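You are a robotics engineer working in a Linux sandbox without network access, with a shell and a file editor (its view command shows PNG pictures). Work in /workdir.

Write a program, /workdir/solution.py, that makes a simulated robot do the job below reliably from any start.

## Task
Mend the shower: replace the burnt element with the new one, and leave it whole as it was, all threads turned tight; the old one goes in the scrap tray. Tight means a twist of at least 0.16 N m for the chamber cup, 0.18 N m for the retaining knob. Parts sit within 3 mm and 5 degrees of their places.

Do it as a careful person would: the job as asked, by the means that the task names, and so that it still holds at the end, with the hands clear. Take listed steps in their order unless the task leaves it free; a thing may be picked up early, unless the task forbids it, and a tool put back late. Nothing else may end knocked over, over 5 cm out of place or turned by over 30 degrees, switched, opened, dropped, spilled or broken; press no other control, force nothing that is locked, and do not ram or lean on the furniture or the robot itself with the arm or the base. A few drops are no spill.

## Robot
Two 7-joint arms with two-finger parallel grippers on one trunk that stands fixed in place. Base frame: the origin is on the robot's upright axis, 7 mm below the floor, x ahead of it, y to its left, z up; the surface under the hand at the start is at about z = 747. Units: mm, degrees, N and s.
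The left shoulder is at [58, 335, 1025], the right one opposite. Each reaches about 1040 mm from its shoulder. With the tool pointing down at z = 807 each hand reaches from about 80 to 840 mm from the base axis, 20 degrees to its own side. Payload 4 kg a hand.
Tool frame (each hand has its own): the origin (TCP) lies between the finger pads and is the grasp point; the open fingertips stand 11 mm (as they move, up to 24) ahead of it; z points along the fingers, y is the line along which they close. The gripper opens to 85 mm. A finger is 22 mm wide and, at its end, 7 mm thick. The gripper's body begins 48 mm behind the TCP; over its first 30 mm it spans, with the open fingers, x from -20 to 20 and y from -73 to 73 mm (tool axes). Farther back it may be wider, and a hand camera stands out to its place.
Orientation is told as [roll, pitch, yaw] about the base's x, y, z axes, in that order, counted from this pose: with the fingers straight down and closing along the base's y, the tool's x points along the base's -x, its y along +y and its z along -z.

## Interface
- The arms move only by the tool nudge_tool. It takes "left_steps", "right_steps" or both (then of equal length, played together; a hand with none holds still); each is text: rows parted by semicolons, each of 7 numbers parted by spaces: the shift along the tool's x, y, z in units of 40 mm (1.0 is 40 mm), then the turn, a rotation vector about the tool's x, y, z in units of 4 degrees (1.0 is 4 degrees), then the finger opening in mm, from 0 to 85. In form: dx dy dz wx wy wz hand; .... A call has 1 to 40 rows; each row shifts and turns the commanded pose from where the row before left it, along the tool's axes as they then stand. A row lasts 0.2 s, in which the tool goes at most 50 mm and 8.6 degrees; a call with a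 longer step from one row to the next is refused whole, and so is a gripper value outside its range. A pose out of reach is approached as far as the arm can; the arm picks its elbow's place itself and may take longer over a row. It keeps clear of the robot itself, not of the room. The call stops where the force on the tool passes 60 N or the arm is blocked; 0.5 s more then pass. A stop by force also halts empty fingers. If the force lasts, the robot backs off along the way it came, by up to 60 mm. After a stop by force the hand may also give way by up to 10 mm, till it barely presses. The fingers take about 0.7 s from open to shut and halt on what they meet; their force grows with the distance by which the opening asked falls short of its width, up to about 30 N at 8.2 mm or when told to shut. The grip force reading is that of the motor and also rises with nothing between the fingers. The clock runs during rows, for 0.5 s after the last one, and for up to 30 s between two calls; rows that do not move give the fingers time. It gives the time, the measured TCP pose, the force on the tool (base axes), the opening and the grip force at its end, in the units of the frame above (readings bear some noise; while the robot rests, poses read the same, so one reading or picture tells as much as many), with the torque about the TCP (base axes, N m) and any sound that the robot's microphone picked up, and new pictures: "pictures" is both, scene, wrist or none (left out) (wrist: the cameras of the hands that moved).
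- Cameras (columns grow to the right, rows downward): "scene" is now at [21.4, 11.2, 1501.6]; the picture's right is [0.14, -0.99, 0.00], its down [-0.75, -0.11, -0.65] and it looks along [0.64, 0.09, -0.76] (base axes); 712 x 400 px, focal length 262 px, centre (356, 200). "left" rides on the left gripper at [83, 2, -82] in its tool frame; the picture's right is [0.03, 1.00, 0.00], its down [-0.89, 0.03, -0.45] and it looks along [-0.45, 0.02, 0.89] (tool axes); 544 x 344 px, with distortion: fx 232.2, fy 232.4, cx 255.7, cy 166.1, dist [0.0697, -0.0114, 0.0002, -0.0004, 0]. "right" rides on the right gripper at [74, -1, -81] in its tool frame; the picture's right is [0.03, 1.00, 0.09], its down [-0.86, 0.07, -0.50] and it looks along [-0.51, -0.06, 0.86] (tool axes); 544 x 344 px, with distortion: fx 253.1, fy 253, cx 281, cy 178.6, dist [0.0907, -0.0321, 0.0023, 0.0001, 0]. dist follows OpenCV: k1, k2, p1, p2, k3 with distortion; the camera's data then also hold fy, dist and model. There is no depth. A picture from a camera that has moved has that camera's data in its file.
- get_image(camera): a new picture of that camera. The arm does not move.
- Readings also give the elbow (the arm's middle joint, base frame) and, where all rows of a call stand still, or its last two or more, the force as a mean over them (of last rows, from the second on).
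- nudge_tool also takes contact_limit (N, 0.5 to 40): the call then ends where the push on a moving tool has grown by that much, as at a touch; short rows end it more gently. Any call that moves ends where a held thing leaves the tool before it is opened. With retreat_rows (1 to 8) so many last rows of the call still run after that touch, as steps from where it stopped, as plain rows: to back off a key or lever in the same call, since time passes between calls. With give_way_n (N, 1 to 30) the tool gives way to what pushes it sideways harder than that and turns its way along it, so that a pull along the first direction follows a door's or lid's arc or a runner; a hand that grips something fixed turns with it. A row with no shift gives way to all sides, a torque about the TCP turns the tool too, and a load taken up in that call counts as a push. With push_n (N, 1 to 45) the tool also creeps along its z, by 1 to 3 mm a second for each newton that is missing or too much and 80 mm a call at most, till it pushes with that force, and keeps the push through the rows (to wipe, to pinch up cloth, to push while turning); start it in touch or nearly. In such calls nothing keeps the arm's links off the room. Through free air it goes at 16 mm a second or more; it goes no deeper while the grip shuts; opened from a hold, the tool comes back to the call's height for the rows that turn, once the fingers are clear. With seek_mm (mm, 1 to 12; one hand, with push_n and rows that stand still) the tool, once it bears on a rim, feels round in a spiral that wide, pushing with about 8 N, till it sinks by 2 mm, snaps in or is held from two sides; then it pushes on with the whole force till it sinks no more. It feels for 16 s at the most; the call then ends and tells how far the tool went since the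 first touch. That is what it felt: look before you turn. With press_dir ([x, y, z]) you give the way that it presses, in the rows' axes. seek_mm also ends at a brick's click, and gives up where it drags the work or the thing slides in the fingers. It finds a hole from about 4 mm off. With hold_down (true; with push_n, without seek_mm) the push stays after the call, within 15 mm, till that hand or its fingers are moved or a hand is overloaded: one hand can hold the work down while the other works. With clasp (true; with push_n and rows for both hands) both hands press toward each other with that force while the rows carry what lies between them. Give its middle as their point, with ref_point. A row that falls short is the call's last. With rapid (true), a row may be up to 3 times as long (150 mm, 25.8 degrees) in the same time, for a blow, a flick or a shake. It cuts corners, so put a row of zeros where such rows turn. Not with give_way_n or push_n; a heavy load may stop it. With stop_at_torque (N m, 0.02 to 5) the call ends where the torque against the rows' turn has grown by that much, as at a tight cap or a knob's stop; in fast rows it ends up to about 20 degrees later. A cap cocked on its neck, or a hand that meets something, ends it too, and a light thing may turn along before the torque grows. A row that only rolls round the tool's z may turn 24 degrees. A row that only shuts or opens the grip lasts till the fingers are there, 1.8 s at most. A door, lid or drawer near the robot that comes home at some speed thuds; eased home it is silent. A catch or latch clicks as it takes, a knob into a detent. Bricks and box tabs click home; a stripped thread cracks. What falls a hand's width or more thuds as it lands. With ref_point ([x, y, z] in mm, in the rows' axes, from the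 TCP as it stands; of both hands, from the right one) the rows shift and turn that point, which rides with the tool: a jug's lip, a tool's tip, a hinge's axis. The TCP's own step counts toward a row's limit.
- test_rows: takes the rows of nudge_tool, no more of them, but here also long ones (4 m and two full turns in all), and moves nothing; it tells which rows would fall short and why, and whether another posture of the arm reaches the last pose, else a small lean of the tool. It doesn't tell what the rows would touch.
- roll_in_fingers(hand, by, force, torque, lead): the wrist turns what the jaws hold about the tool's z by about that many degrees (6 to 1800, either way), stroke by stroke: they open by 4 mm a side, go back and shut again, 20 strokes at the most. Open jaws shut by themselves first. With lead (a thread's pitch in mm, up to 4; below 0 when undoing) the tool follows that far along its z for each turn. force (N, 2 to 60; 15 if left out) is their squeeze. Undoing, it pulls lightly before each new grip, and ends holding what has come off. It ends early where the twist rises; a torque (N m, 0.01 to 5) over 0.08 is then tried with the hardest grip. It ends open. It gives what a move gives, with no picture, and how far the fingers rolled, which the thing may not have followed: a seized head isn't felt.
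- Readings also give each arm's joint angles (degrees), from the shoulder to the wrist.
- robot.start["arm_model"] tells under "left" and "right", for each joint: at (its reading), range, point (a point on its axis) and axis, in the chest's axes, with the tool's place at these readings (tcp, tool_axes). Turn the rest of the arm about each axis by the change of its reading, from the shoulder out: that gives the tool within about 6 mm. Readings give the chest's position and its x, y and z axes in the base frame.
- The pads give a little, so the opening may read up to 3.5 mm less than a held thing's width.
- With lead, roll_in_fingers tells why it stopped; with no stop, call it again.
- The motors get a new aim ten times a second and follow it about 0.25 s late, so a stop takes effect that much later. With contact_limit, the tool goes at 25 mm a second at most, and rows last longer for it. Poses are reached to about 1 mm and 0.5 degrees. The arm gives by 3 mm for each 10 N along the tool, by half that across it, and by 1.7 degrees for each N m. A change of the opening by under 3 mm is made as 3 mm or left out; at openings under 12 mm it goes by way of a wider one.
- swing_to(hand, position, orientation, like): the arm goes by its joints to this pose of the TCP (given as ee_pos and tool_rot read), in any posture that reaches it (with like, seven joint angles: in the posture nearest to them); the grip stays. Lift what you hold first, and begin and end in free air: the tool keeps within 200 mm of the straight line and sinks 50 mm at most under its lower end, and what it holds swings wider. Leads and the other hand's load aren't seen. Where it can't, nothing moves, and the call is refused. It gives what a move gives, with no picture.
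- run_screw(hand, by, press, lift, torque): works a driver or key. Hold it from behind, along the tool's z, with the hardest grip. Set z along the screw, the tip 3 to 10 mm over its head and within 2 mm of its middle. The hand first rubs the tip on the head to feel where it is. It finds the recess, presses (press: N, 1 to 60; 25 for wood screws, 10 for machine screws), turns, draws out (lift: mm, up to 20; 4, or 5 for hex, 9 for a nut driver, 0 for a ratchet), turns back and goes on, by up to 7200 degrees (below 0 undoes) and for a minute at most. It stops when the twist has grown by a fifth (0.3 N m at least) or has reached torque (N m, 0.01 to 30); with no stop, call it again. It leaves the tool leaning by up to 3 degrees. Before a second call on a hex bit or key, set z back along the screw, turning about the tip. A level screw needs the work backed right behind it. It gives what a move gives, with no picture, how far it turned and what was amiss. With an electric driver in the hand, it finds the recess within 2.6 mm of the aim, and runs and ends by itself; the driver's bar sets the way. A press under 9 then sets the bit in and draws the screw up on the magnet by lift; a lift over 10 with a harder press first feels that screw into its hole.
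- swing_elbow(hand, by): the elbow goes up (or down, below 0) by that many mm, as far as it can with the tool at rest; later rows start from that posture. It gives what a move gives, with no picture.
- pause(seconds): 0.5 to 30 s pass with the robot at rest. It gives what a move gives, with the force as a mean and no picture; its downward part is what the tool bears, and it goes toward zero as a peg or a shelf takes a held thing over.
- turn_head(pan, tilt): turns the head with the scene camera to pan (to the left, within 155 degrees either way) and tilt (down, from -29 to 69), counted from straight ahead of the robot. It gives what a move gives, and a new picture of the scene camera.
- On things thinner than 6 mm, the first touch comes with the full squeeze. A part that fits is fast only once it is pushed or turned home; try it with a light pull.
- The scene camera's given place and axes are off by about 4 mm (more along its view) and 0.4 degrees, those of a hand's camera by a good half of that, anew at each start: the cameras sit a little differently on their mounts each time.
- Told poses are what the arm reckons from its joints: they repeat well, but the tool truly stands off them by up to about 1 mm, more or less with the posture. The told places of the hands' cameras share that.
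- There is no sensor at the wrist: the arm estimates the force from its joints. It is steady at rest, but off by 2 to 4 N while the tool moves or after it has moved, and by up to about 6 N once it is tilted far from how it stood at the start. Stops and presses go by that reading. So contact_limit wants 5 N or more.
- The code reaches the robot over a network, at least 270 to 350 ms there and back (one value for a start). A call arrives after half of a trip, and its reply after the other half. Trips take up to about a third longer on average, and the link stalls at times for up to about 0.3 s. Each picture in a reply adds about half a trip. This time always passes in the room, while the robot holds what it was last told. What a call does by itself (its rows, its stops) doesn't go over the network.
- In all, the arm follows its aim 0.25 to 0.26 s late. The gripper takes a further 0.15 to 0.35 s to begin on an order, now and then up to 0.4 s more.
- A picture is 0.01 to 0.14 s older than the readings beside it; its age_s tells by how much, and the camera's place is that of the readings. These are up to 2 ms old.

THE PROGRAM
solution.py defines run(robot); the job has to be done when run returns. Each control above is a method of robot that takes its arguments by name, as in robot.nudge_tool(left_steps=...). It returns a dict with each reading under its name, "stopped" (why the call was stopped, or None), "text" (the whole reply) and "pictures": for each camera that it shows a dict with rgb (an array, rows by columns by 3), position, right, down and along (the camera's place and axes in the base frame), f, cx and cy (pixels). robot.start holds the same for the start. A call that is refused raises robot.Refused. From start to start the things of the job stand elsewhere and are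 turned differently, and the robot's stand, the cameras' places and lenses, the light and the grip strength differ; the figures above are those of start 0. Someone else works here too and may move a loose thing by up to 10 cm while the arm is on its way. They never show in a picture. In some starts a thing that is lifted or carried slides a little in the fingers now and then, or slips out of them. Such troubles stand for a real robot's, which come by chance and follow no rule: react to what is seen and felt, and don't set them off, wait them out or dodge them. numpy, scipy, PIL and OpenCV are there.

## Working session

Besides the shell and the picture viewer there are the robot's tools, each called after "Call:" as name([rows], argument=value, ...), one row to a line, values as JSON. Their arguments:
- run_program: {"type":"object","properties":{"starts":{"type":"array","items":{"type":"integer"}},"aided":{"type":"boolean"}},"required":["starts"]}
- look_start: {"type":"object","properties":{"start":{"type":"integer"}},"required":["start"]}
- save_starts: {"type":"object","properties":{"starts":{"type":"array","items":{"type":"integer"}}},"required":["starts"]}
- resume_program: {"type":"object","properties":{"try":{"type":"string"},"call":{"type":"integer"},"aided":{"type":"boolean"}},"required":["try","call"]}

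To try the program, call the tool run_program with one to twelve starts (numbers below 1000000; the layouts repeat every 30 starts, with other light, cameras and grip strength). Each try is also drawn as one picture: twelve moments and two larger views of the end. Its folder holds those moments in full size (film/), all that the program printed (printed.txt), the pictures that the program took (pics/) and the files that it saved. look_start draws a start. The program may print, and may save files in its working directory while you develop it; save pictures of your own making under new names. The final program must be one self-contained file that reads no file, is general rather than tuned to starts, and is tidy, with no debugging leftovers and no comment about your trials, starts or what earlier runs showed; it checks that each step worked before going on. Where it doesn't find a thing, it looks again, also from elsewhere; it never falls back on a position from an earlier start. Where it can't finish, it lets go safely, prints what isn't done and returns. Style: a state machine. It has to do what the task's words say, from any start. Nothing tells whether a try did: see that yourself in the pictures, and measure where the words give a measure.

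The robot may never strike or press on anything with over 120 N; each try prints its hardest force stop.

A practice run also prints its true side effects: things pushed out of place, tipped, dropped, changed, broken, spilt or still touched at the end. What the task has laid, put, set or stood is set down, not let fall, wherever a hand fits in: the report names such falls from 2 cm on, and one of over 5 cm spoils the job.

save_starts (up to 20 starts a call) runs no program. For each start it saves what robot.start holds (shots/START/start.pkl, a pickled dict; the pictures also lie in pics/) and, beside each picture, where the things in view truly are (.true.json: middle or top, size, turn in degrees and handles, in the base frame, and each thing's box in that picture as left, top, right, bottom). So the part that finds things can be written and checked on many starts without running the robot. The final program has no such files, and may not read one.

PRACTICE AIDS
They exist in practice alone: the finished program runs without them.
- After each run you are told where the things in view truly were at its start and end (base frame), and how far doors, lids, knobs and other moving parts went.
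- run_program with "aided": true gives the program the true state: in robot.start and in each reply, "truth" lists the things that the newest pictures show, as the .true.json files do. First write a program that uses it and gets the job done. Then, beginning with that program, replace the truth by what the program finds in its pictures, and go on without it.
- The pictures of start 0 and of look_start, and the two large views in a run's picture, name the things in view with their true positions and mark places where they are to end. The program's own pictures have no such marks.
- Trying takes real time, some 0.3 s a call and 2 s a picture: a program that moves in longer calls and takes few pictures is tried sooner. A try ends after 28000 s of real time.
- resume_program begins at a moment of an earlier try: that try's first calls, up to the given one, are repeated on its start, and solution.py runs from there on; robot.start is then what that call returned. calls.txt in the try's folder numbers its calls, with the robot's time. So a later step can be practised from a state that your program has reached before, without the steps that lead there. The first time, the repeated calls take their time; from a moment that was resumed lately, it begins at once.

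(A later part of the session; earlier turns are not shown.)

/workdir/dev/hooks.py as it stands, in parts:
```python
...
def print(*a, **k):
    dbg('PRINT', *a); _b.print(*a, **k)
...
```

Call:
run_program(starts=[101,104,106,109,110,111,112,113,114,115,118,129], aided=true)

```text
start 101: the program ran to its end; ended at 1227 s after 575 calls; force stops 0; side effects: none; picture: runs/023_start101/film.png
truly, at the start (base frame, mm): spray plate middle [656.0, -22.0, 846.0], turned -83.0 degrees; new element middle [664.0, -204.0, 762.0], turned -154.0 degrees; retaining knob middle [656.0, -22.0, 879.0], turned -83.0 degrees; scrap tray top [788.0, 213.0, 752.0], turned 95.0 degrees; clamped shower body middle [677.0, -19.0, 787.0], turned -83.0 degrees
truly, at the end (base frame, mm): spray plate middle [656.0, -21.0, 846.0], turned 133.0 degrees; chamber cup middle [656.0, -22.0, 849.0], turned -169.0 degrees; retaining knob middle [656.0, -22.0, 879.0], turned 111.0 degrees; burnt element middle [790.0, 211.0, 775.0], turned -9.0 degrees; scrap tray top [788.0, 213.0, 752.0], turned 95.0 degrees
The cup took a twist of 0.80 N m.
The knob took a twist of 0.42 N m.
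The shower is mended.
t=1227 calls=575

start 104: the program ran to its end; ended at 1289 s after 646 calls; force stops 0; side effects: none; picture: runs/023_start104/film.png
truly, at the start (base frame, mm): spray plate middle [629.0, 70.0, 848.0], turned -102.0 degrees; new element middle [598.0, -82.0, 769.0], turned -10.0 degrees; retaining knob middle [629.0, 70.0, 880.0], turned -102.0 degrees; scrap tray top [737.0, 274.0, 760.0], turned -11.0 degrees; clamped shower body middle [649.0, 66.0, 792.0], turned -102.0 degrees
truly, at the end (base frame, mm): spray plate middle [629.0, 70.0, 848.0], turned 97.0 degrees; retaining knob middle [629.0, 70.0, 880.0], turned -42.0 degrees; burnt element middle [737.0, 273.0, 781.0], turned 123.0 degrees; scrap tray top [737.0, 274.0, 760.0], turned -11.0 degrees; scrap tray middle [737.0, 274.0, 767.0], turned -11.0 degrees
The cup took a twist of 0.43 N m.
The knob took a twist of 0.48 N m.
The shower is mended.
t=1288 calls=646

start 106: the program ran to its end; ended at 971 s after 398 calls; force stops 0; side effects: none; picture: runs/023_start106/film.png
truly, at the start (base frame, mm): spray plate middle [628.0, -26.0, 839.0], turned -79.0 degrees; new element middle [700.0, -160.0, 758.0], turned -129.0 degrees; retaining knob middle [628.0, -26.0, 872.0], turned -79.0 degrees; scrap tray top [760.0, 223.0, 749.0], turned -62.0 degrees; clamped shower body middle [648.0, -22.0, 783.0], turned -79.0 degrees
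truly, at the end (base frame, mm): spray plate middle [628.0, -27.0, 839.0], turned -131.0 degrees; new element middle [628.0, -26.0, 827.0], turned 158.0 degrees; chamber cup middle [628.0, -26.0, 843.0], turned 116.0 degrees; retaining knob middle [628.0, -26.0, 872.0], turned 80.0 degrees; burnt element middle [759.0, 223.0, 771.0], turned 71.0 degrees; scrap tray top [760.0, 223.0, 749.0], turned -62.0 degrees
The cup took a twist of 0.50 N m.
The knob took a twist of 0.43 N m.
The shower is mended.
t=971 calls=398

start 109: the program ran to its end; ended at 1126 s after 543 calls; force stops 0; side effects: none; picture: runs/023_start109/film.png
truly, at the start (base frame, mm): spray plate middle [646.0, -33.0, 837.0], turned -110.0 degrees; new element middle [718.0, -204.0, 758.0], turned -143.0 degrees; retaining knob middle [646.0, -33.0, 869.0], turned -110.0 degrees; scrap tray top [790.0, 202.0, 749.0], turned -103.0 degrees; clamped shower body middle [664.0, -39.0, 782.0], turned -110.0 degrees
truly, at the end (base frame, mm): spray plate middle [645.0, -33.0, 837.0], turned 114.0 degrees; new element middle [646.0, -33.0, 825.0], turned 125.0 degrees; chamber cup middle [646.0, -33.0, 840.0], turned -81.0 degrees; retaining knob middle [646.0, -33.0, 869.0], turned -67.0 degrees; burnt element middle [794.0, 202.0, 771.0], turned -32.0 degrees; scrap tray top [790.0, 202.0, 749.0], turned -103.0 degrees
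The cup took a twist of 0.62 N m.
The knob took a twist of 0.46 N m.
The shower is mended.
t=1126 calls=543

start 110: the program ran to its end; ended at 1038 s after 446 calls; force stops 0; side effects: none; picture: runs/023_start110/film.png
truly, at the start (base frame, mm): spray plate middle [674.0, -29.0, 841.0], turned -84.0 degrees; new element middle [678.0, -184.0, 759.0], turned -120.0 degrees; retaining knob middle [674.0, -29.0, 874.0], turned -84.0 degrees; scrap tray top [759.0, 189.0, 750.0], turned 93.0 degrees; clamped shower body middle [694.0, -27.0, 783.0], turned -84.0 degrees
truly, at the end (base frame, mm): spray plate middle [674.0, -29.0, 841.0], turned -114.0 degrees; new element middle [674.0, -29.0, 828.0], turned 147.0 degrees; chamber cup middle [674.0, -29.0, 844.0], turned -30.0 degrees; retaining knob middle [674.0, -29.0, 874.0], turned 80.0 degrees; burnt element middle [762.0, 189.0, 772.0], turned 140.0 degrees; scrap tray top [760.0, 189.0, 750.0], turned 93.0 degrees
The cup took a twist of 0.50 N m.
The knob took a twist of 0.45 N m.
The shower is mended.
t=1038 calls=446

start 111: the program ran to its end; ended at 1184 s after 566 calls; force stops 0; side effects: none; picture: runs/023_start111/film.png
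truly, at the start (base frame, mm): spray plate middle [619.0, -33.0, 851.0], turned -109.0 degrees; new element middle [650.0, -279.0, 765.0], turned 64.0 degrees; retaining knob middle [619.0, -33.0, 886.0], turned -109.0 degrees; scrap tray top [718.0, 165.0, 754.0], turned -132.0 degrees; clamped shower body middle [640.0, -40.0, 791.0], turned -109.0 degrees
truly, at the end (base frame, mm): spray plate middle [620.0, -33.0, 851.0], turned 146.0 degrees; retaining knob middle [620.0, -33.0, 886.0], turned 125.0 degrees; burnt element middle [719.0, 164.0, 778.0], turned 147.0 degrees; scrap tray top [718.0, 165.0, 754.0], turned -132.0 degrees
The cup took a twist of 0.65 N m.
The knob took a twist of 0.45 N m.
The shower is mended.
t=1184 calls=566

start 112: the program ran to its end; ended at 558 s after 249 calls; force stops 0; side effects: none; picture: runs/023_start112/film.png
truly, at the start (base frame, mm): spray plate middle [628.0, 106.0, 845.0], turned -83.0 degrees; new element middle [682.0, -57.0, 756.0], turned -137.0 degrees; retaining knob middle [628.0, 106.0, 880.0], turned -83.0 degrees; scrap tray top [724.0, 328.0, 746.0], turned -168.0 degrees; clamped shower body middle [650.0, 109.0, 783.0], turned -83.0 degrees; scrap tray middle [724.0, 328.0, 753.0], turned -168.0 degrees
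truly, at the end (base frame, mm): spray plate middle [628.0, 106.0, 845.0], turned -10.0 degrees; retaining knob middle [628.0, 106.0, 880.0], turned -15.0 degrees; burnt element middle [724.0, 328.0, 770.0], turned 157.0 degrees; scrap tray top [724.0, 328.0, 746.0], turned -168.0 degrees; scrap tray middle [724.0, 328.0, 753.0], turned -168.0 degrees
The cover took a twist of 0.43 N m.
The shower is mended.
t=558 calls=249

start 113: the program ran to its end; ended at 491 s after 205 calls; force stops 0; side effects: none; picture: runs/023_start113/film.png
truly, at the start (base frame, mm): spray plate middle [652.0, 55.0, 857.0], turned -85.0 degrees; new element middle [628.0, -213.0, 769.0], turned 158.0 degrees; retaining knob middle [652.0, 55.0, 892.0], turned -85.0 degrees; scrap tray top [759.0, 272.0, 759.0], turned 178.0 degrees; clamped shower body middle [674.0, 57.0, 796.0], turned -85.0 degrees
truly, at the end (base frame, mm): spray plate middle [652.0, 55.0, 857.0], turned -170.0 degrees; retaining knob middle [652.0, 55.0, 892.0], turned -174.0 degrees; burnt element middle [759.0, 272.0, 783.0], turned 126.0 degrees; scrap tray top [759.0, 272.0, 759.0], turned 178.0 degrees
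The cover took a twist of 0.58 N m.
The shower is mended.
t=491 calls=205

start 114: the program ran to its end; ended at 507 s after 217 calls; force stops 0; side effects: none; picture: runs/023_start114/film.png
truly, at the start (base frame, mm): spray plate middle [651.0, 45.0, 852.0], turned -109.0 degrees; new element middle [632.0, -214.0, 765.0], turned 34.0 degrees; retaining knob middle [651.0, 45.0, 887.0], turned -109.0 degrees; scrap tray top [777.0, 255.0, 755.0], turned -93.0 degrees; clamped shower body middle [672.0, 38.0, 791.0], turned -109.0 degrees
truly, at the end (base frame, mm): spray plate middle [651.0, 45.0, 852.0], turned -64.0 degrees; retaining knob middle [651.0, 45.0, 887.0], turned -70.0 degrees; burnt element middle [779.0, 254.0, 778.0], turned 129.0 degrees; scrap tray top [777.0, 255.0, 755.0], turned -93.0 degrees
The cover took a twist of 0.45 N m.
The shower is mended.
t=507 calls=217

start 115: the program ran to its end; ended at 998 s after 470 calls; force stops 0; side effects: none; picture: runs/023_start115/film.png
truly, at the start (base frame, mm): spray plate middle [642.0, -38.0, 844.0], turned -84.0 degrees; new element middle [653.0, -187.0, 761.0], turned -96.0 degrees; retaining knob middle [642.0, -38.0, 877.0], turned -84.0 degrees; scrap tray top [792.0, 215.0, 752.0], turned -3.0 degrees; clamped shower body middle [662.0, -36.0, 786.0], turned -84.0 degrees
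truly, at the end (base frame, mm): spray plate middle [642.0, -38.0, 844.0], turned -115.0 degrees; new element middle [641.0, -38.0, 831.0], turned 130.0 degrees; chamber cup middle [641.0, -38.0, 847.0], turned -93.0 degrees; retaining knob middle [641.0, -38.0, 877.0], turned 44.0 degrees; burnt element middle [797.0, 215.0, 775.0], turned -19.0 degrees; scrap tray top [792.0, 215.0, 752.0], turned -3.0 degrees
The cup took a twist of 0.58 N m.
The knob took a twist of 0.48 N m.
The shower is mended.
t=998 calls=470

start 118: the program ran to its end; ended at 1066 s after 463 calls; force stops 0; side effects: none; picture: runs/023_start118/film.png
truly, at the start (base frame, mm): spray plate middle [596.0, -140.0, 845.0], turned -82.0 degrees; new element middle [650.0, -237.0, 757.0], turned -169.0 degrees; retaining knob middle [596.0, -140.0, 880.0], turned -82.0 degrees; scrap tray top [733.0, 95.0, 747.0], turned 120.0 degrees; clamped shower body middle [617.0, -137.0, 784.0], turned -82.0 degrees
truly, at the end (base frame, mm): spray plate middle [597.0, -140.0, 845.0], turned 99.0 degrees; new element middle [596.0, -140.0, 831.0], turned -88.0 degrees; retaining knob middle [596.0, -140.0, 880.0], turned -94.0 degrees; burnt element middle [733.0, 96.0, 771.0], turned 5.0 degrees; scrap tray top [733.0, 95.0, 747.0], turned 120.0 degrees; clamped shower body middle [617.0, -137.0, 784.0], turned -82.0 degrees
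stand_new_element: something is in the way of the fingers
The cup took a twist of 0.45 N m.
The knob took a twist of 0.43 N m.
The shower is mended.
t=1065 calls=463

start 129: the program ran to its end; ended at 1045 s after 469 calls; force stops 0; side effects: none; picture: runs/023_start129/film.png
truly, at the start (base frame, mm): spray plate middle [636.0, -45.0, 839.0], turned -76.0 degrees; new element middle [484.0, -208.0, 744.0], turned 166.0 degrees; retaining knob middle [636.0, -45.0, 873.0], turned -76.0 degrees; scrap tray top [706.0, 186.0, 746.0], turned 85.0 degrees; clamped shower body middle [656.0, -40.0, 781.0], turned -76.0 degrees; scrap tray middle [706.0, 186.0, 753.0], turned 85.0 degrees
truly, at the end (base frame, mm): spray plate middle [635.0, -46.0, 839.0], turned -110.0 degrees; chamber cup middle [636.0, -45.0, 843.0], turned -8.0 degrees; retaining knob middle [636.0, -45.0, 873.0], turned -38.0 degrees; burnt element middle [706.0, 185.0, 769.0], turned -106.0 degrees; scrap tray top [706.0, 186.0, 746.0], turned 85.0 degrees
open_shower: the cup did not come to rest where it should
freeing the right hand: the cup did not come to rest where it should
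The cup took a twist of 0.46 N m.
close_shower: the plate slipped out of the fingers
The knob took a twist of 0.45 N m.
The shower is mended.
t=1045 calls=469
```

```bash
cd /workdir && cat > dev/tw.py <<'EOF'
import sys,glob,re
for d in sorted(glob.glob('/workdir/runs/'+sys.argv[1]+'*')):
    out=''
    for l in open(d+'/log.txt'):
        w=l.split()
        if w[2]=='offer': out+='\n   '+' '.join(w[3:w.index('foot')])+': '
        elif w[2]=='screw': out+='[%s z%s r%s T%s] '%(w[3][0],w[5],w[7],w[8])
        elif w[2]=='twist': out+=str(round(float(w[3])*100))+' '
        elif w[2]=='touch' and out: out+='touch '+w[4]
    print(d.split('/')[-1],out)
EOF
python3 dev/tw.py 023 | cut -c1-900
```

```text
023_start101 
   new element over 1.2: touch 0.78
   cup over 6.0: [T z5.0 r-54 T0.19] 7 4 3 -6 -2 2 11 10 7 9 8 5 4 6 9 7 4 7 5 8 -1 -8 -1 0 -6 -2 -2 11 9 5 [F z2.9 r150 T-0.01] [F z0.5 r150 T-0.02] [T z1.0 r-55 T-0.31] 20 21 18 11 17 37 80 touch -0.30
   plate over 0.2: 
   knob over 21.2: 
   sought knob over 8.0: [F z8.0 r150 T0.12] [F z6.1 r150 T0.19] [F z3.0 r150 T0.18] [F z-0.5 r150 T0.07] [F z-3.1 r150 T0.32] [T z-2.8 r-127 T0.14] -14 -12 -8 -1 -1 -2 -9 -9 -17 -19 -16 -13 -10 -10 -2 8 10 10 4 3 2 7 4 1 -7 -8 -6 -5 -13 -13 [T z-2.8 r-90 T-0.07] -1 -6 -3 -9 -7 -8 1 2 -1 4 3 9 5 1 9 14 5 2 2 -2 -1 12 11 5 9 5 -3 -1 1 14 [F z-2.9 r150 T0.26] [T z-2.8 r-85 T-0.01] 6 9 13 16 14 1 2 6 8 6 -3 -5 -10 1 -5 0 -1 10 11 16 15 27 14 24 16 21 12 24 21 15 [F z-3.0 r150 T0.08] [F z-2.8 r150 T0.22] [T z-2.9 r-78 T-0.04] 29 24 36 33 42 touch 0.44
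023_start104 
   new element over 1.1: touch 1.45
   cup over 3.9: [T z4.0 r-90 T0.11] 4 -1 -9 -11 -6 -1 4 3 5 7 5 6 2 -1 5 5 4 3 1 2 3 0 -2 -4 -1 4 0 2 4 5 [F z1.1 r150 T0.15] [F z-0.9 r150 T0.23] [T z-0.1 r-141 T0.09] 33 30 29 15 13 17 43 touch -1.26
   plate over -1.0: 
   knob over 4.6: [F z3.6 r150 T-0.01] [F z1.7 r150 T0.09] [F z-0.9 r150 T0.16] [T z-2.1 r-51 T-0.16] 1 2 3 5 3 4 4 1 -3 -1 1 0 0 1 0 6 12 13 5 5 4 3 5 6 2 6 3 5 10 10 [T z-2.2 r-25 T-0.1] 4 1 3 4 4 10 5 6 10 7 3 -1 -6 -5 -5 -8 -8 -7 -8 -4 -5 -8 1 -2 -1 -1 -2 1 2 0 [T z-2.2 r-95 T-0.27] 7 9 10 10 9 4 6 8 11 8 8 10 7 6 7 5 3 1 -1 -2 5 0 -2 -4 0 5 2 3 1 1 [T z-2.2 r-12 T-0.26] -1 -2 2 4 5 12 11 14 9 13 13 12 9 9 12 11 9 5 6 2 -1 -3 -1 -1 2 4 1 3 0 -2 [T z-2.1 r-49 T-0.1] -10 1 0 1 -1 -2 -3 -3 -2 -4 -6 -5 -4 -9 -12 -12 -10 -13 -8 -7 -4 -3 -4 -8 -6 -2 -6 -3 -7 0 [F z-2.0 r150 T0.01] [F z-2.0 r150 T-0.11] [T z-1.9 r-53 T-0.2] 32 35 41 42 42 48 touch -0.66
023_start106 
   new element over 0.0: touch -0.35
   cup over 4.9: [F z1.8 r150 T0.1] [F z-0.1 r150 T0.14] [T z-1.3 r110 T0.1] 28 29 17 50 touch -1.48
   plate over -1.4: 
   knob over 19.7: 
   sought knob over 4.0: [F z3.4 r150 T0.05] [F z1.4 r150 T0.18] [F z-1.2 r150 T0.09] [F z-3.0 r150 T0.12] [F z-3.1 r150 T0.12] [F z-3.0 r150 T-0.01] [T z-3.1 r66 T0.0] 20 26 34 42 43 touch -0.92
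023_start109 
   new element over 1.7: touch 0.61
   cup over 5.3: [F z2.7 r150 T0.08] [F z1.6 r150 T0.13] [T z2.2 r-86 T-0.19] 24 62 touch -0.30
   plate over 0.5: 
   knob over 7.5: [F z6.4 r150 T-0.06] [F z4.7 r150 T0.0] [F z2.7 r150 T0.06] [F z-0.3 r151 T-0.05] [T z-1.1 r-99 T-0.08] 1 -1 0 2 1 -1 -1 3 4 7 9 8 4 -1 2 3 2 1 3 5 6 0 7 7 9 12 12 8 6 5 [T z-0.9 r-96 T-0.15] -2 -4 -5 -4 0 -5 -6 -4 -6 -4 -2 -8 -3 -4 4 0 -3 -9 -6 -1 2 2 2 -2 0 2 2 0 -1 -3 [T z-1.0 r-20 T-0.13] 2 -1 3 3 0 -2 0 0 2 4 2 4 2 3 5 6 4 5 4 3 5 6 7 1 2 2 2 4 -3 6 [T z-1.1 r38 T-0.19] -1 -2 4 5 5 1 1 6 7 7 5 3 2 0 0 -2 -4 -3 -3 0 1 0 5 2 -3 1 2 -3 -1 -1 [F z-0.9 r150 T-0.04] [F z-0.9 r150 T0.07] [T z-1.0 r58 T-0.27] 12 16 21 22 29 32 35 38 37 46 touch 0.26
023_start110 
   new element over -0.2: touch 0.17
   cup over 3.8: [F z2.1 r150 T0.14] [F z0.5 r150 T0.14] [T z1.2 r-112 T0.06] 29 31 29 37 38 21 19 16 50 touch -0.95
   plate over -0.5: 
   knob over 7.5: [F z6.4 r150 T-0.1] [F z4.4 r150 T-0.03] [F z1.8 r150 T0.05] [F z-0.9 r150 T-0.01] [T z-2.7 r81 T-0.01] -3 -2 0 0 2 2 2 0 1 2 8 5 5 4 3 4 6 6 4 7 5 9 15 9 8 11 9 8 3 5 [F z-2.6 r150 T-0.05] [F z-2.7 r150 T0.01] [F z-2.8 r150 T-0.12] [T z-2.7 r-87 T-0.26] 25 45 touch -0.18
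023_start111 
   new element over 0.9: touch 0.29
   cup over 4.7: [F z1.9 r150 T-0.03] [F z0.5 r150 T0.01] [T z1.4 r-116 T-0.46] 12 13 15 14 20 9 16 14 32 65 touch -0.58
   plate over 0.2: 
   knob over 8.6: [F z7.8 r150 T-0.17] [F z5.6 r150 T-0.09] [F z3.0 r150 T-0.12] [F z-0.1 r150 T-0.13] [F z-3.1 r150 T-0.2] [T z-4.3 r-42 T-0.33] -20 -20 -18 -23 -21 -25 -14 -11 -5 -17 -21 -14 -14 -12 -18 -15 -18 -22 -21 -15 -13 -7 -7 -10 -12 -15 -10 -13 -21 -13 [T z-4.5 r-91 T-0.36] -8 -15 -13 -17 -27 -17 -15 -15 -11 -8 -23 -22 -10 -12 -25 -17 -15 -8 -25 -17 -17 -15 -18 -12 -2 -12 -8 -19 -15 -12 [T z-4.5 r-46 T-0.36] -8 -9 -2 -17 -16 -16 -18 -20 -13 -6 -3 -6 -5 -12 -18 -11 -19 -17 -11 -11 -13 -17 -19 -19 -12 -13 -22 -19 -13 -10 [T z-4.3 r-11 T-0.27] -4 -14 -30 -18 -15 -17 -21 -17 -24 -8 6 -10 -15 -15 -24 -7 -10 -18 -20 -8 -19 -13 -4 -2 -5 -13 -20 -16 -20 -24 [F z-4.1 r150 T-0.16] [F z-4.2 r150 T-0.12] [T z-4.3 r-49 T-0.42] 7 7 13 19 28 31 39 37 40 45 touch -0.09
023_start112 
   new element over 1.0: touch 0.59
   cover over 5.4: [T z4.8 r31 T0.32] 3 -4 -3 -8 -10 -6 -8 -8 -16 -17 -10 -15 -14 -22 -23 -21 -26 -23 -24 -24 -25 -19 -18 -18 -18 -16 -10 -13 -12 -13 [F z2.3 r150 T-0.11] [T z2.1 r-11 T-0.5] 24 29 43 touch -0.29
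023_start113 
   new element over 0.5: touch -0.19
   cover over 8.5: [F z4.9 r150 T-0.07] [F z3.1 r150 T-0.06] [T z2.6 r42 T-0.19] 24 32 30 27 33 58 touch 0.72
023_start114 
   new element over 0.7: touch 0.74
   cover over 4.5: [F z3.4 r150 T0.0] [F z1.0 r150 T0.0] [T z1.9 r-98 T-0.08] 31 42 45 touch -0.28
023_start115 
   new element over 1.0: touch 0.34
   cup over 2.9: [F z1.3 r150 T-0.18] [F z-0.0 r150 T-0.19] [T z0.1 r-70 T-0.49] 10 16 21 23 58 touch -0.82
   plate over -0.1: 
   knob over 4.7: [F z3.2 r150 T-0.14] [F z1.5 r150 T-0.27] [F z-1.1 r150 T-0.07] [T z-2.5 r-59 T-0.36] -1 -10 -14 -13 -17 -15 -9 -14 -22 -15 -24 -17 -7 -19 -12 -4 -11 -11 -12 -11 -13 -17 -16 -22 -6 -6 -6 -1 -5 -4 [T z-2.5 r-94 T-0.34] -8 -7 -8 -8 -8 -12 -18 -19 -18 -13 -9 -19 -20 -23 -20 -14 -15 -7 -16 -27 -21 -11 -16 -11 -11 -5 -7 -13 -16 0 [F z-2.6 r150 T-0.08] [F z-2.6 r150 T-0.2] [T z-2.8 r2 T-0.42] 25 17 24 32 27 27 34 38 39 28 27 22 28 34 35 37 34 48 touch -0.10
023_start118 
   new element over 0.2: touch 0.30
   cup over 4.4: [F z0.9 r150 T-0.02] [T z-1.0 r149 T-0.11] 45 touch -1.12
   plate over -0.3: 
   knob over 6.4: [F z4.9 r150 T-0.11] [F z3.1 r150 T0.04] [F z0.7 r150 T0.0] [F z-2.2 r150 T-0.03] [F z-2.8 r150 T-0.02] [F z-4.2 r150 T-0.13] [F z-4.6 r150 T-0.07] [T z-4.2 r-51 T-0.28] 19 15 8 9 21 19 28 33 43 touch -0.13
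023_start129 
   new element over 2.3: touch 0.31
   cup over 11.0: 
   sought cup over 4.7: [F z2.2 r150 T0.05] [F z-0.3 r150 T0.14] [T z0.2 r-128 T-0.16] 46 touch -0.68
   plate over -0.0: 
   knob over 5.1: [F z3.7 r150 T0.0] [F z2.1 r150 T0.04] [F z-0.3 r150 T0.08] [F z-3.1 r150 T0.22] [F z-2.5 r150 T0.02] [F z-2.9 r150 T0.04] [T z-2.9 r45 T-0.04] 22 25 30 18 16 13 19 16 19 24 22 33 27 27 41 40 37 39 33 19 24 27 15 19 9 11 27 32 27 37 [F z-3.0 r150 T0.34] [T z-2.8 r-132 T-0.24] 21 24 32 22 26 29 25 17 22 17 35 45 touch -0.18
```

```bash
cd /workdir && dev/l 023_start118 36 52 | grep -v -e guess -e track | cut -c1-200; n=$(grep "cup did not come" runs/023_start129/log.txt | head -1 | sed 's/\[\([0-9]*\).*/\1/'); dev/l 023_start129 $((n-9)) $((n+8)) | grep -v -e guess -e track | cut -c1-200;  n=$(grep "plate slipped" runs/023_start129/log.txt | head -1 | sed 's/\[\([0-9]*\).*/\1/'); dev/l 023_start129 $((n-3)) $((n+22)) | grep -v -e guess -e track | cut -c1-200
```

```text
[36 91]   . get_image {'camera': 'right'}
[36 91]    free fit [ 649.85 -237.18  758.05] [0.08 1.   0.05] sup 0.80
[36 91] measure new element [ 649.81 -237.07  757.97] [0.09 0.99 0.09] sup 0.74 holes 0 [0.42, 0.39] T:[650.0, -237.0, 757.0] yaw -169.0 tilt 86 z [737.0, 777.0] size 30.0
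[36 91] turn_up width 23 tool axis [ 0.  0. -1.] x [-0.09 -1.    0.  ] goal [0.09 1.   0.  ] [   7.   54.    0.   73.   -0.   53. -102.]
[37 93]   . nudge r 1  p [651.0, -235.0, 868.1] r [-0.1, 0.0, 74.9] F [-0.6, 1.3, -0.4] Tz -0.12 w 43.5 0.1 j [6, 48, -6, 66, 5, 66, -117] 
[38 95]   . nudge r 4  p [648.7, -254.3, 804.0] r [-0.2, 0.1, 85.3] F [-3.7, 1.1, 0.7] Tz -0.03 w 43.5 0.1 j [3, 52, -9, 71, 9, 57, -108] 
[39 98]   . nudge r 11 {'contact_limit': 6.0} p [648.7, -254.5, 774.2] r [-0.1, 0.1, 85.2] F [-2.2, 2.4, -1.4] Tz 0.11 w 43.5 0.1 j [3, 55, -8, 72, 9, 54, -108] 
[40 100]   . nudge r 1  p [648.5, -254.5, 774.2] r [-0.1, 0.1, 85.2] F [-2.5, 2.2, -1.3] Tz 0.13 w 24.1 32.8 j [3, 55, -8, 72, 9, 54, -108] 
[40 100] shut new element w-width 0.9 off [-17.51   0.18  16.2 ]
[41 100]   . get_image {'camera': 'right'}
[41 100] base new element T: off(tool) [-0.08 -0.    0.97] tilt 86/85
[42 102]   . nudge r 5  p [613.9, -335.5, 793.4] r [0.1, 5.6, 85.2] F [-1.4, 2.3, -0.2] Tz -0.03 w 24.1 33.2 j [-1, 49, -6, 81, 13, 52, -106] 
[43 102]   . get_image {'camera': 'right'}
[43 102] hold new element T: off(tool) [-0.74  0.26  0.5 ] tilt 91/90
[44 104]   . nudge r 1  p [614.8, -335.0, 790.1] r [-0.2, 5.5, 85.2] F [-0.8, 2.6, -0.7] Tz -0.07 w 24.1 32.8 j [-1, 49, -6, 81, 13, 51, -106] 
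[45 107]   . nudge r 15 {'contact_limit': 6.0} p [614.4, -335.4, 776.2] r [-0.2, 5.3, 85.3] F [0.8, 2.4, 0.2] Tz -0.13 w 24.1 32.8 j [-1, 50, -5, 82, 12, 49, -106] CONTACT
[45 107] set_down new element dz -1.3
[46 108]   . nudge r 1  p [614.4, -335.5, 776.3] r [-0.2, 5.3, 85.3] F [0.9, 2.3, 0.5] Tz -0.1 w 44.9 0.2 j [-1, 50, -5, 82, 12, 49, -106] 
[47 110]   . nudge r 3  p [614.9, -334.9, 811.9] r [-0.3, 5.3, 85.3] F [0.7, 2.9, -0.5] Tz -0.1 w 44.9 0.1 j [-1, 47, -6, 81, 12, 53, -105] 
[48 112]   . nudge r 8  p [616.2, -319.4, 831.6] r [0.0, 0.0, 51.4] F [-1.2, 0.5, -1.0] Tz -0.13 w 44.9 0.0 j [1, 45, 1, 80, -1, 55, -129] 
[49 114]   . nudge r 1  p [616.1, -319.4, 831.5] r [0.0, 0.0, 51.4] F [-1.2, 0.4, -1.1] Tz -0.13 w 84.7 0.0 j [1, 45, 1, 80, -1, 55, -129] 
[50 114]   . get_image {'camera': 'right'}
[51 119]   . nudge r 16  p [616.1, -319.1, 832.4] r [0.0, 0.3, 141.2] F [-0.9, 0.6, -1.2] Tz -0.06 w 84.7 0.0 j [-11, 48, -22, 79, 20, 57, -54] 
[52 119]   . get_image {'camera': 'right'}
[52 119]    free fit [ 615.74 -320.55  758.49] [0.1  0.99 0.08] sup 0.64
[52 119] measure new element [ 615.64 -320.42  758.24] [0.1  0.99 0.09] sup 0.63 holes 0 [0.4, 0.47] T:[615.0, -321.0, 758.0] yaw -169.0 tilt 86 z [738.0, 778.0] size 30.0
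[52 119] turn_up width 30 tool axis [-0.06 -0.57 -0.82] x [-0.08 -0.81  0.57] goal [0. 0. 1.] [  20.   61.    0.   68.   33.   71. -133.]
[168 404]   . nudge r 1  p [635.4, -45.2, 861.3] r [0.0, 0.0, 56.4] F [2.4, -0.1, 0.5] Tz -0.06 w 62.9 0.1 j [45, 61, 52, 55, -44, 81, -128] 
[169 406]   . nudge r 1  p [635.7, -45.4, 861.6] r [-0.1, 0.0, 56.4] F [2.3, -0.1, 0.8] Tz -0.05 w 48.9 39.7 j [45, 61, 52, 55, -44, 81, -128] 
[170 412]   . nudge r 21  p [635.6, -45.1, 863.2] r [-0.1, -0.1, -3.5] F [0.5, -0.2, 0.2] Tz -0.06 w 48.9 39.4 j [11, 61, -45, 52, 39, 79, 131] 
[171 414]   . nudge r 8 {'contact_limit': 6.0} p [635.2, -45.5, 872.6] r [-0.1, -0.1, -3.7] F [0.6, 1.3, 0.4] Tz -0.08 w 48.9 38.9 j [11, 61, -45, 52, 39, 80, 131] 
[171 414] unscrew h 8.5 rise 9.4
[172 414]   . get_image {'camera': 'right'}
[172 414] base cup T: off(tool) [0.71 0.54 2.31] tilt 0/0
[173 418]   . nudge r 15 {'contact_limit': 12.0} p [635.3, -45.1, 917.5] r [-0.1, -0.1, -3.7] F [-1.0, 1.4, -0.9] Tz -0.12 w 48.9 39.2 j [12, 58, -45, 47, 38, 85, 133] 
[174 422]   . nudge r 14  p [676.1, -304.8, 809.1] r [-0.2, -0.2, -33.3] F [2.8, 0.6, 0.8] Tz -0.02 w 48.9 38.6 j [-14, 60, -39, 64, 36, 67, 123] 
[175 422]   . get_image {'camera': 'right'}
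[175 422] hold cup T: off(tool) [ 0.51 -0.11 11.81] tilt 1/0
[176 424]   . nudge r 1  p [676.3, -305.0, 804.6] r [-0.2, -0.1, -33.4] F [2.6, 1.0, 0.3] Tz 0.06 w 48.9 39.3 j [-14, 61, -39, 64, 36, 67, 123] 
[177 425]   . nudge r 14 {'contact_limit': 6.0} p [676.4, -304.7, 804.2] r [-0.2, -0.1, -33.4] F [1.9, 1.3, 0.9] Tz 0.0 w 48.9 39.3 j [-14, 61, -39, 64, 36, 67, 123] CONTACT
[177 425] PRINT open_shower: the cup did not come to rest where it should
[178 427]   . nudge r 3  p [676.3, -304.5, 807.5] r [-0.2, -0.1, -33.4] F [1.8, 0.8, 0.2] Tz -0.01 w 48.9 39.2 j [-14, 60, -39, 64, 36, 67, 123] 
[179 427]   . get_image {'camera': 'right'}
[179 427] hold cup T: off(tool) [ 1.02  0.36 11.21] tilt 0/0
[180 428]   . nudge r 1  p [675.5, -305.1, 804.0] r [-0.2, -0.1, -33.3] F [1.7, 1.8, 1.2] Tz 0.05 w 48.9 39.1 j [-14, 61, -39, 64, 36, 67, 123] 
[181 430]   . nudge r 14 {'contact_limit': 6.0} p [676.2, -305.5, 804.1] r [-0.2, -0.1, -33.4] F [0.9, 2.1, 1.1] Tz 0.02 w 48.9 39.2 j [-14, 61, -38, 64, 36, 67, 123] CONTACT
[181 430] PRINT freeing the right hand: the cup did not come to rest where it should
[182 431]   . nudge r 1  p [676.2, -305.5, 804.1] r [-0.2, -0.1, -33.4] F [1.1, 2.0, 1.2] Tz 0.02 w 69.6 0.1 j [-14, 61, -38, 64, 36, 67, 123] 
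[183 433]   . nudge r 3  p [675.7, -305.2, 838.6] r [-0.2, -0.1, -33.3] F [0.2, 1.2, 0.9] Tz -0.08 w 69.6 0.1 j [-14, 58, -39, 62, 35, 71, 124] 
[183 433] STATE open_shower
[184 436]   . nudge r 12  p [635.4, -45.3, 936.7] r [0.0, -0.1, -73.6] F [0.8, -0.6, 2.0] Tz -0.03 w 69.6 0.0 j [16, 55, -30, 45, 24, 85, 69] 
[185 438]   . nudge r 1  p [635.6, -45.8, 936.5] r [0.0, 0.0, -73.5] F [0.8, -0.6, 1.8] Tz -0.03 w 85.3 0.1 j [16, 55, -30, 45, 24, 85, 69] 
[307 712]   . nudge r 1  p [394.6, 93.8, 770.3] r [0.1, -0.1, -83.3] F [0.2, 0.5, 0.7] Tz -0.04 w 72.0 0.0 j [56, 49, 8, 86, -8, 45, 51] 
[308 714]   . nudge r 1  p [394.6, 93.8, 770.6] r [0.1, -0.1, -83.3] F [0.1, 0.0, 0.8] Tz -0.04 w 55.2 39.5 j [56, 49, 8, 86, -8, 46, 51] 
[308 714] shut plate w-width -0.8 off [-0.07  0.8  19.58]
[309 714]   . get_image {'camera': 'right'}
[309 714] base plate T: off(tool) [0.26 0.39 0.02] tilt 0/0
[310 716]   . nudge r 16  p [394.9, 93.8, 905.5] r [0.0, 0.0, -83.3] F [2.8, 0.0, -1.1] Tz -0.08 w 0.0 11.0 j [56, 38, 8, 79, -5, 63, 49] stopped in row 5 (right hand): the held thing left the tool; t
[310 716] PRINT close_shower: the plate slipped out of the fingers
[311 718]   . nudge r 1  p [394.6, 93.4, 906.0] r [-0.1, -0.1, -83.3] F [2.2, 0.4, -1.5] Tz -0.07 w 20.0 0.0 j [56, 38, 8, 79, -5, 64, 49] 
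[312 719]   . nudge r 3  p [394.3, 93.5, 940.7] r [-0.1, 0.0, -83.3] F [2.3, -1.5, -1.7] Tz -0.04 w 20.0 0.1 j [56, 36, 8, 76, -5, 69, 49] 
[312 719] STATE close_shower
[313 725]   . nudge r 25  p [419.3, -420.7, 1029.8] r [-0.3, 0.0, 165.9] F [1.4, -1.1, -1.2] Tz 0.03 w 20.0 0.1 j [22, 12, 45, 100, -9, 72, 11] 
[314 728]   . nudge l 12  p [601.4, 148.1, 941.5] r [-0.2, 0.0, 161.4] F [-1.5, 1.4, 0.0] Tz 0.0 w 84.8 0.0 j [30, 41, 23, 68, -15, 74, 10] 
[315 728]   . get_image {'camera': 'left'}
[316 732]   . nudge l 12  p [418.8, 419.3, 1029.1] r [-0.3, -0.1, -165.8] F [-0.6, -0.9, 0.2] Tz 0.11 w 84.8 0.0 j [18, 11, 38, 100, -7, 72, 8] 
[317 737]   . nudge r 20  p [402.4, 94.9, 820.9] r [0.1, -0.1, -83.8] F [2.4, 0.3, -0.1] Tz 0.07 w 20.0 0.1 j [54, 45, 5, 83, -5, 52, 49] 
[318 739]   . nudge r 1  p [402.6, 94.5, 821.1] r [0.1, 0.0, -83.9] F [2.5, 0.2, -0.2] Tz 0.07 w 84.8 0.0 j [54, 45, 5, 83, -5, 52, 49] 
[319 739]   . get_image {'camera': 'right'}
[320 743]   . nudge r 16  p [402.3, 94.8, 821.8] r [-0.2, 0.0, 6.1] F [1.0, 0.1, -0.2] Tz -0.03 w 84.8 0.1 j [41, 46, -17, 82, 16, 54, 123] 
[321 743]   . get_image {'camera': 'right'}
[321 743]    free fit [399.75  91.6  751.42] [ 0. -0.  1.] sup 0.91
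[321 743] measure plate [399.72  91.66 751.35] [0. 0. 1.] sup 0.91 holes 56 [0.74, 0.76] T:[400.0, 92.0, 751.0] yaw -37.0 tilt 0 z [731.0, 771.0] size 122.0
[322 746]   . nudge r 1  p [402.5, 94.7, 820.8] r [-0.2, -0.1, 6.0] F [1.6, 0.0, -0.8] Tz 0.0 w 76.0 0.0 j [41, 46, -17, 82, 16, 54, 123] 
[323 748]   . nudge r 5  p [399.9, 91.7, 799.8] r [0.2, 0.0, -8.9] F [1.1, 0.4, 1.1] Tz 0.09 w 76.0 0.0 j [43, 47, -13, 85, 13, 50, 110] 
[324 750]   . nudge r 10 {'contact_limit': 6.0} p [399.7, 91.0, 769.4] r [0.2, 0.0, -8.9] F [-0.2, -0.8, 0.1] Tz 0.07 w 76.0 0.0 j [44, 50, -13, 86, 14, 46, 110] 
[325 752]   . nudge r 1  p [399.8, 91.3, 769.9] r [0.2, -0.1, -8.9] F [0.0, -0.5, 0.4] Tz 0.02 w 56.0 39.5 j [44, 50, -13, 86, 14, 46, 110] 
[325 752] shut plate w-width -0.0 off [ 0.17  0.28 18.55]
[326 754]   . nudge r 1  p [399.8, 91.3, 769.9] r [0.2, -0.1, -8.9] F [0.0, -0.7, 0.4] Tz -0.01 w 72.0 0.1 j [44, 50, -13, 86, 14, 46, 110] 
[327 756]   . nudge r 5  p [399.3, 92.2, 770.1] r [-0.1, 0.2, -98.8] F [1.8, 0.3, -1.5] Tz -0.06 w 72.0 0.0 j [59, 49, 13, 86, -14, 46, 41] 
[328 757]   . nudge r 1  p [399.8, 91.7, 769.8] r [-0.2, 0.2, -98.9] F [2.3, 0.5, -1.0] Tz 0.05 w 72.0 0.0 j [58, 49, 13, 86, -14, 46, 41] 
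[329 759]   . nudge r 1  p [399.8, 91.7, 770.0] r [-0.2, 0.2, -98.9] F [2.7, 0.5, -0.7] Tz -0.01 w 56.0 39.4 j [58, 49, 13, 86, -14, 46, 41] 
[329 759] shut plate w-width -0.0 off [-0.4  -0.01 18.65]
[330 759]   . get_image {'camera': 'right'}
[330 759] base plate T: off(tool) [-0.33  0.37  0.35] tilt 0/0
[331 764]   . nudge r 16  p [635.8, -45.2, 935.1] r [0.0, 0.4, -153.6] F [2.0, -0.4, 0.2] Tz 0.14 w 56.0 39.8 j [36, 52, 27, 47, -22, 84, 10] 
[332 764]   . get_image {'camera': 'right'}
[332 764] hold plate T: off(tool) [0.09 0.81 0.45] tilt 0/0
```

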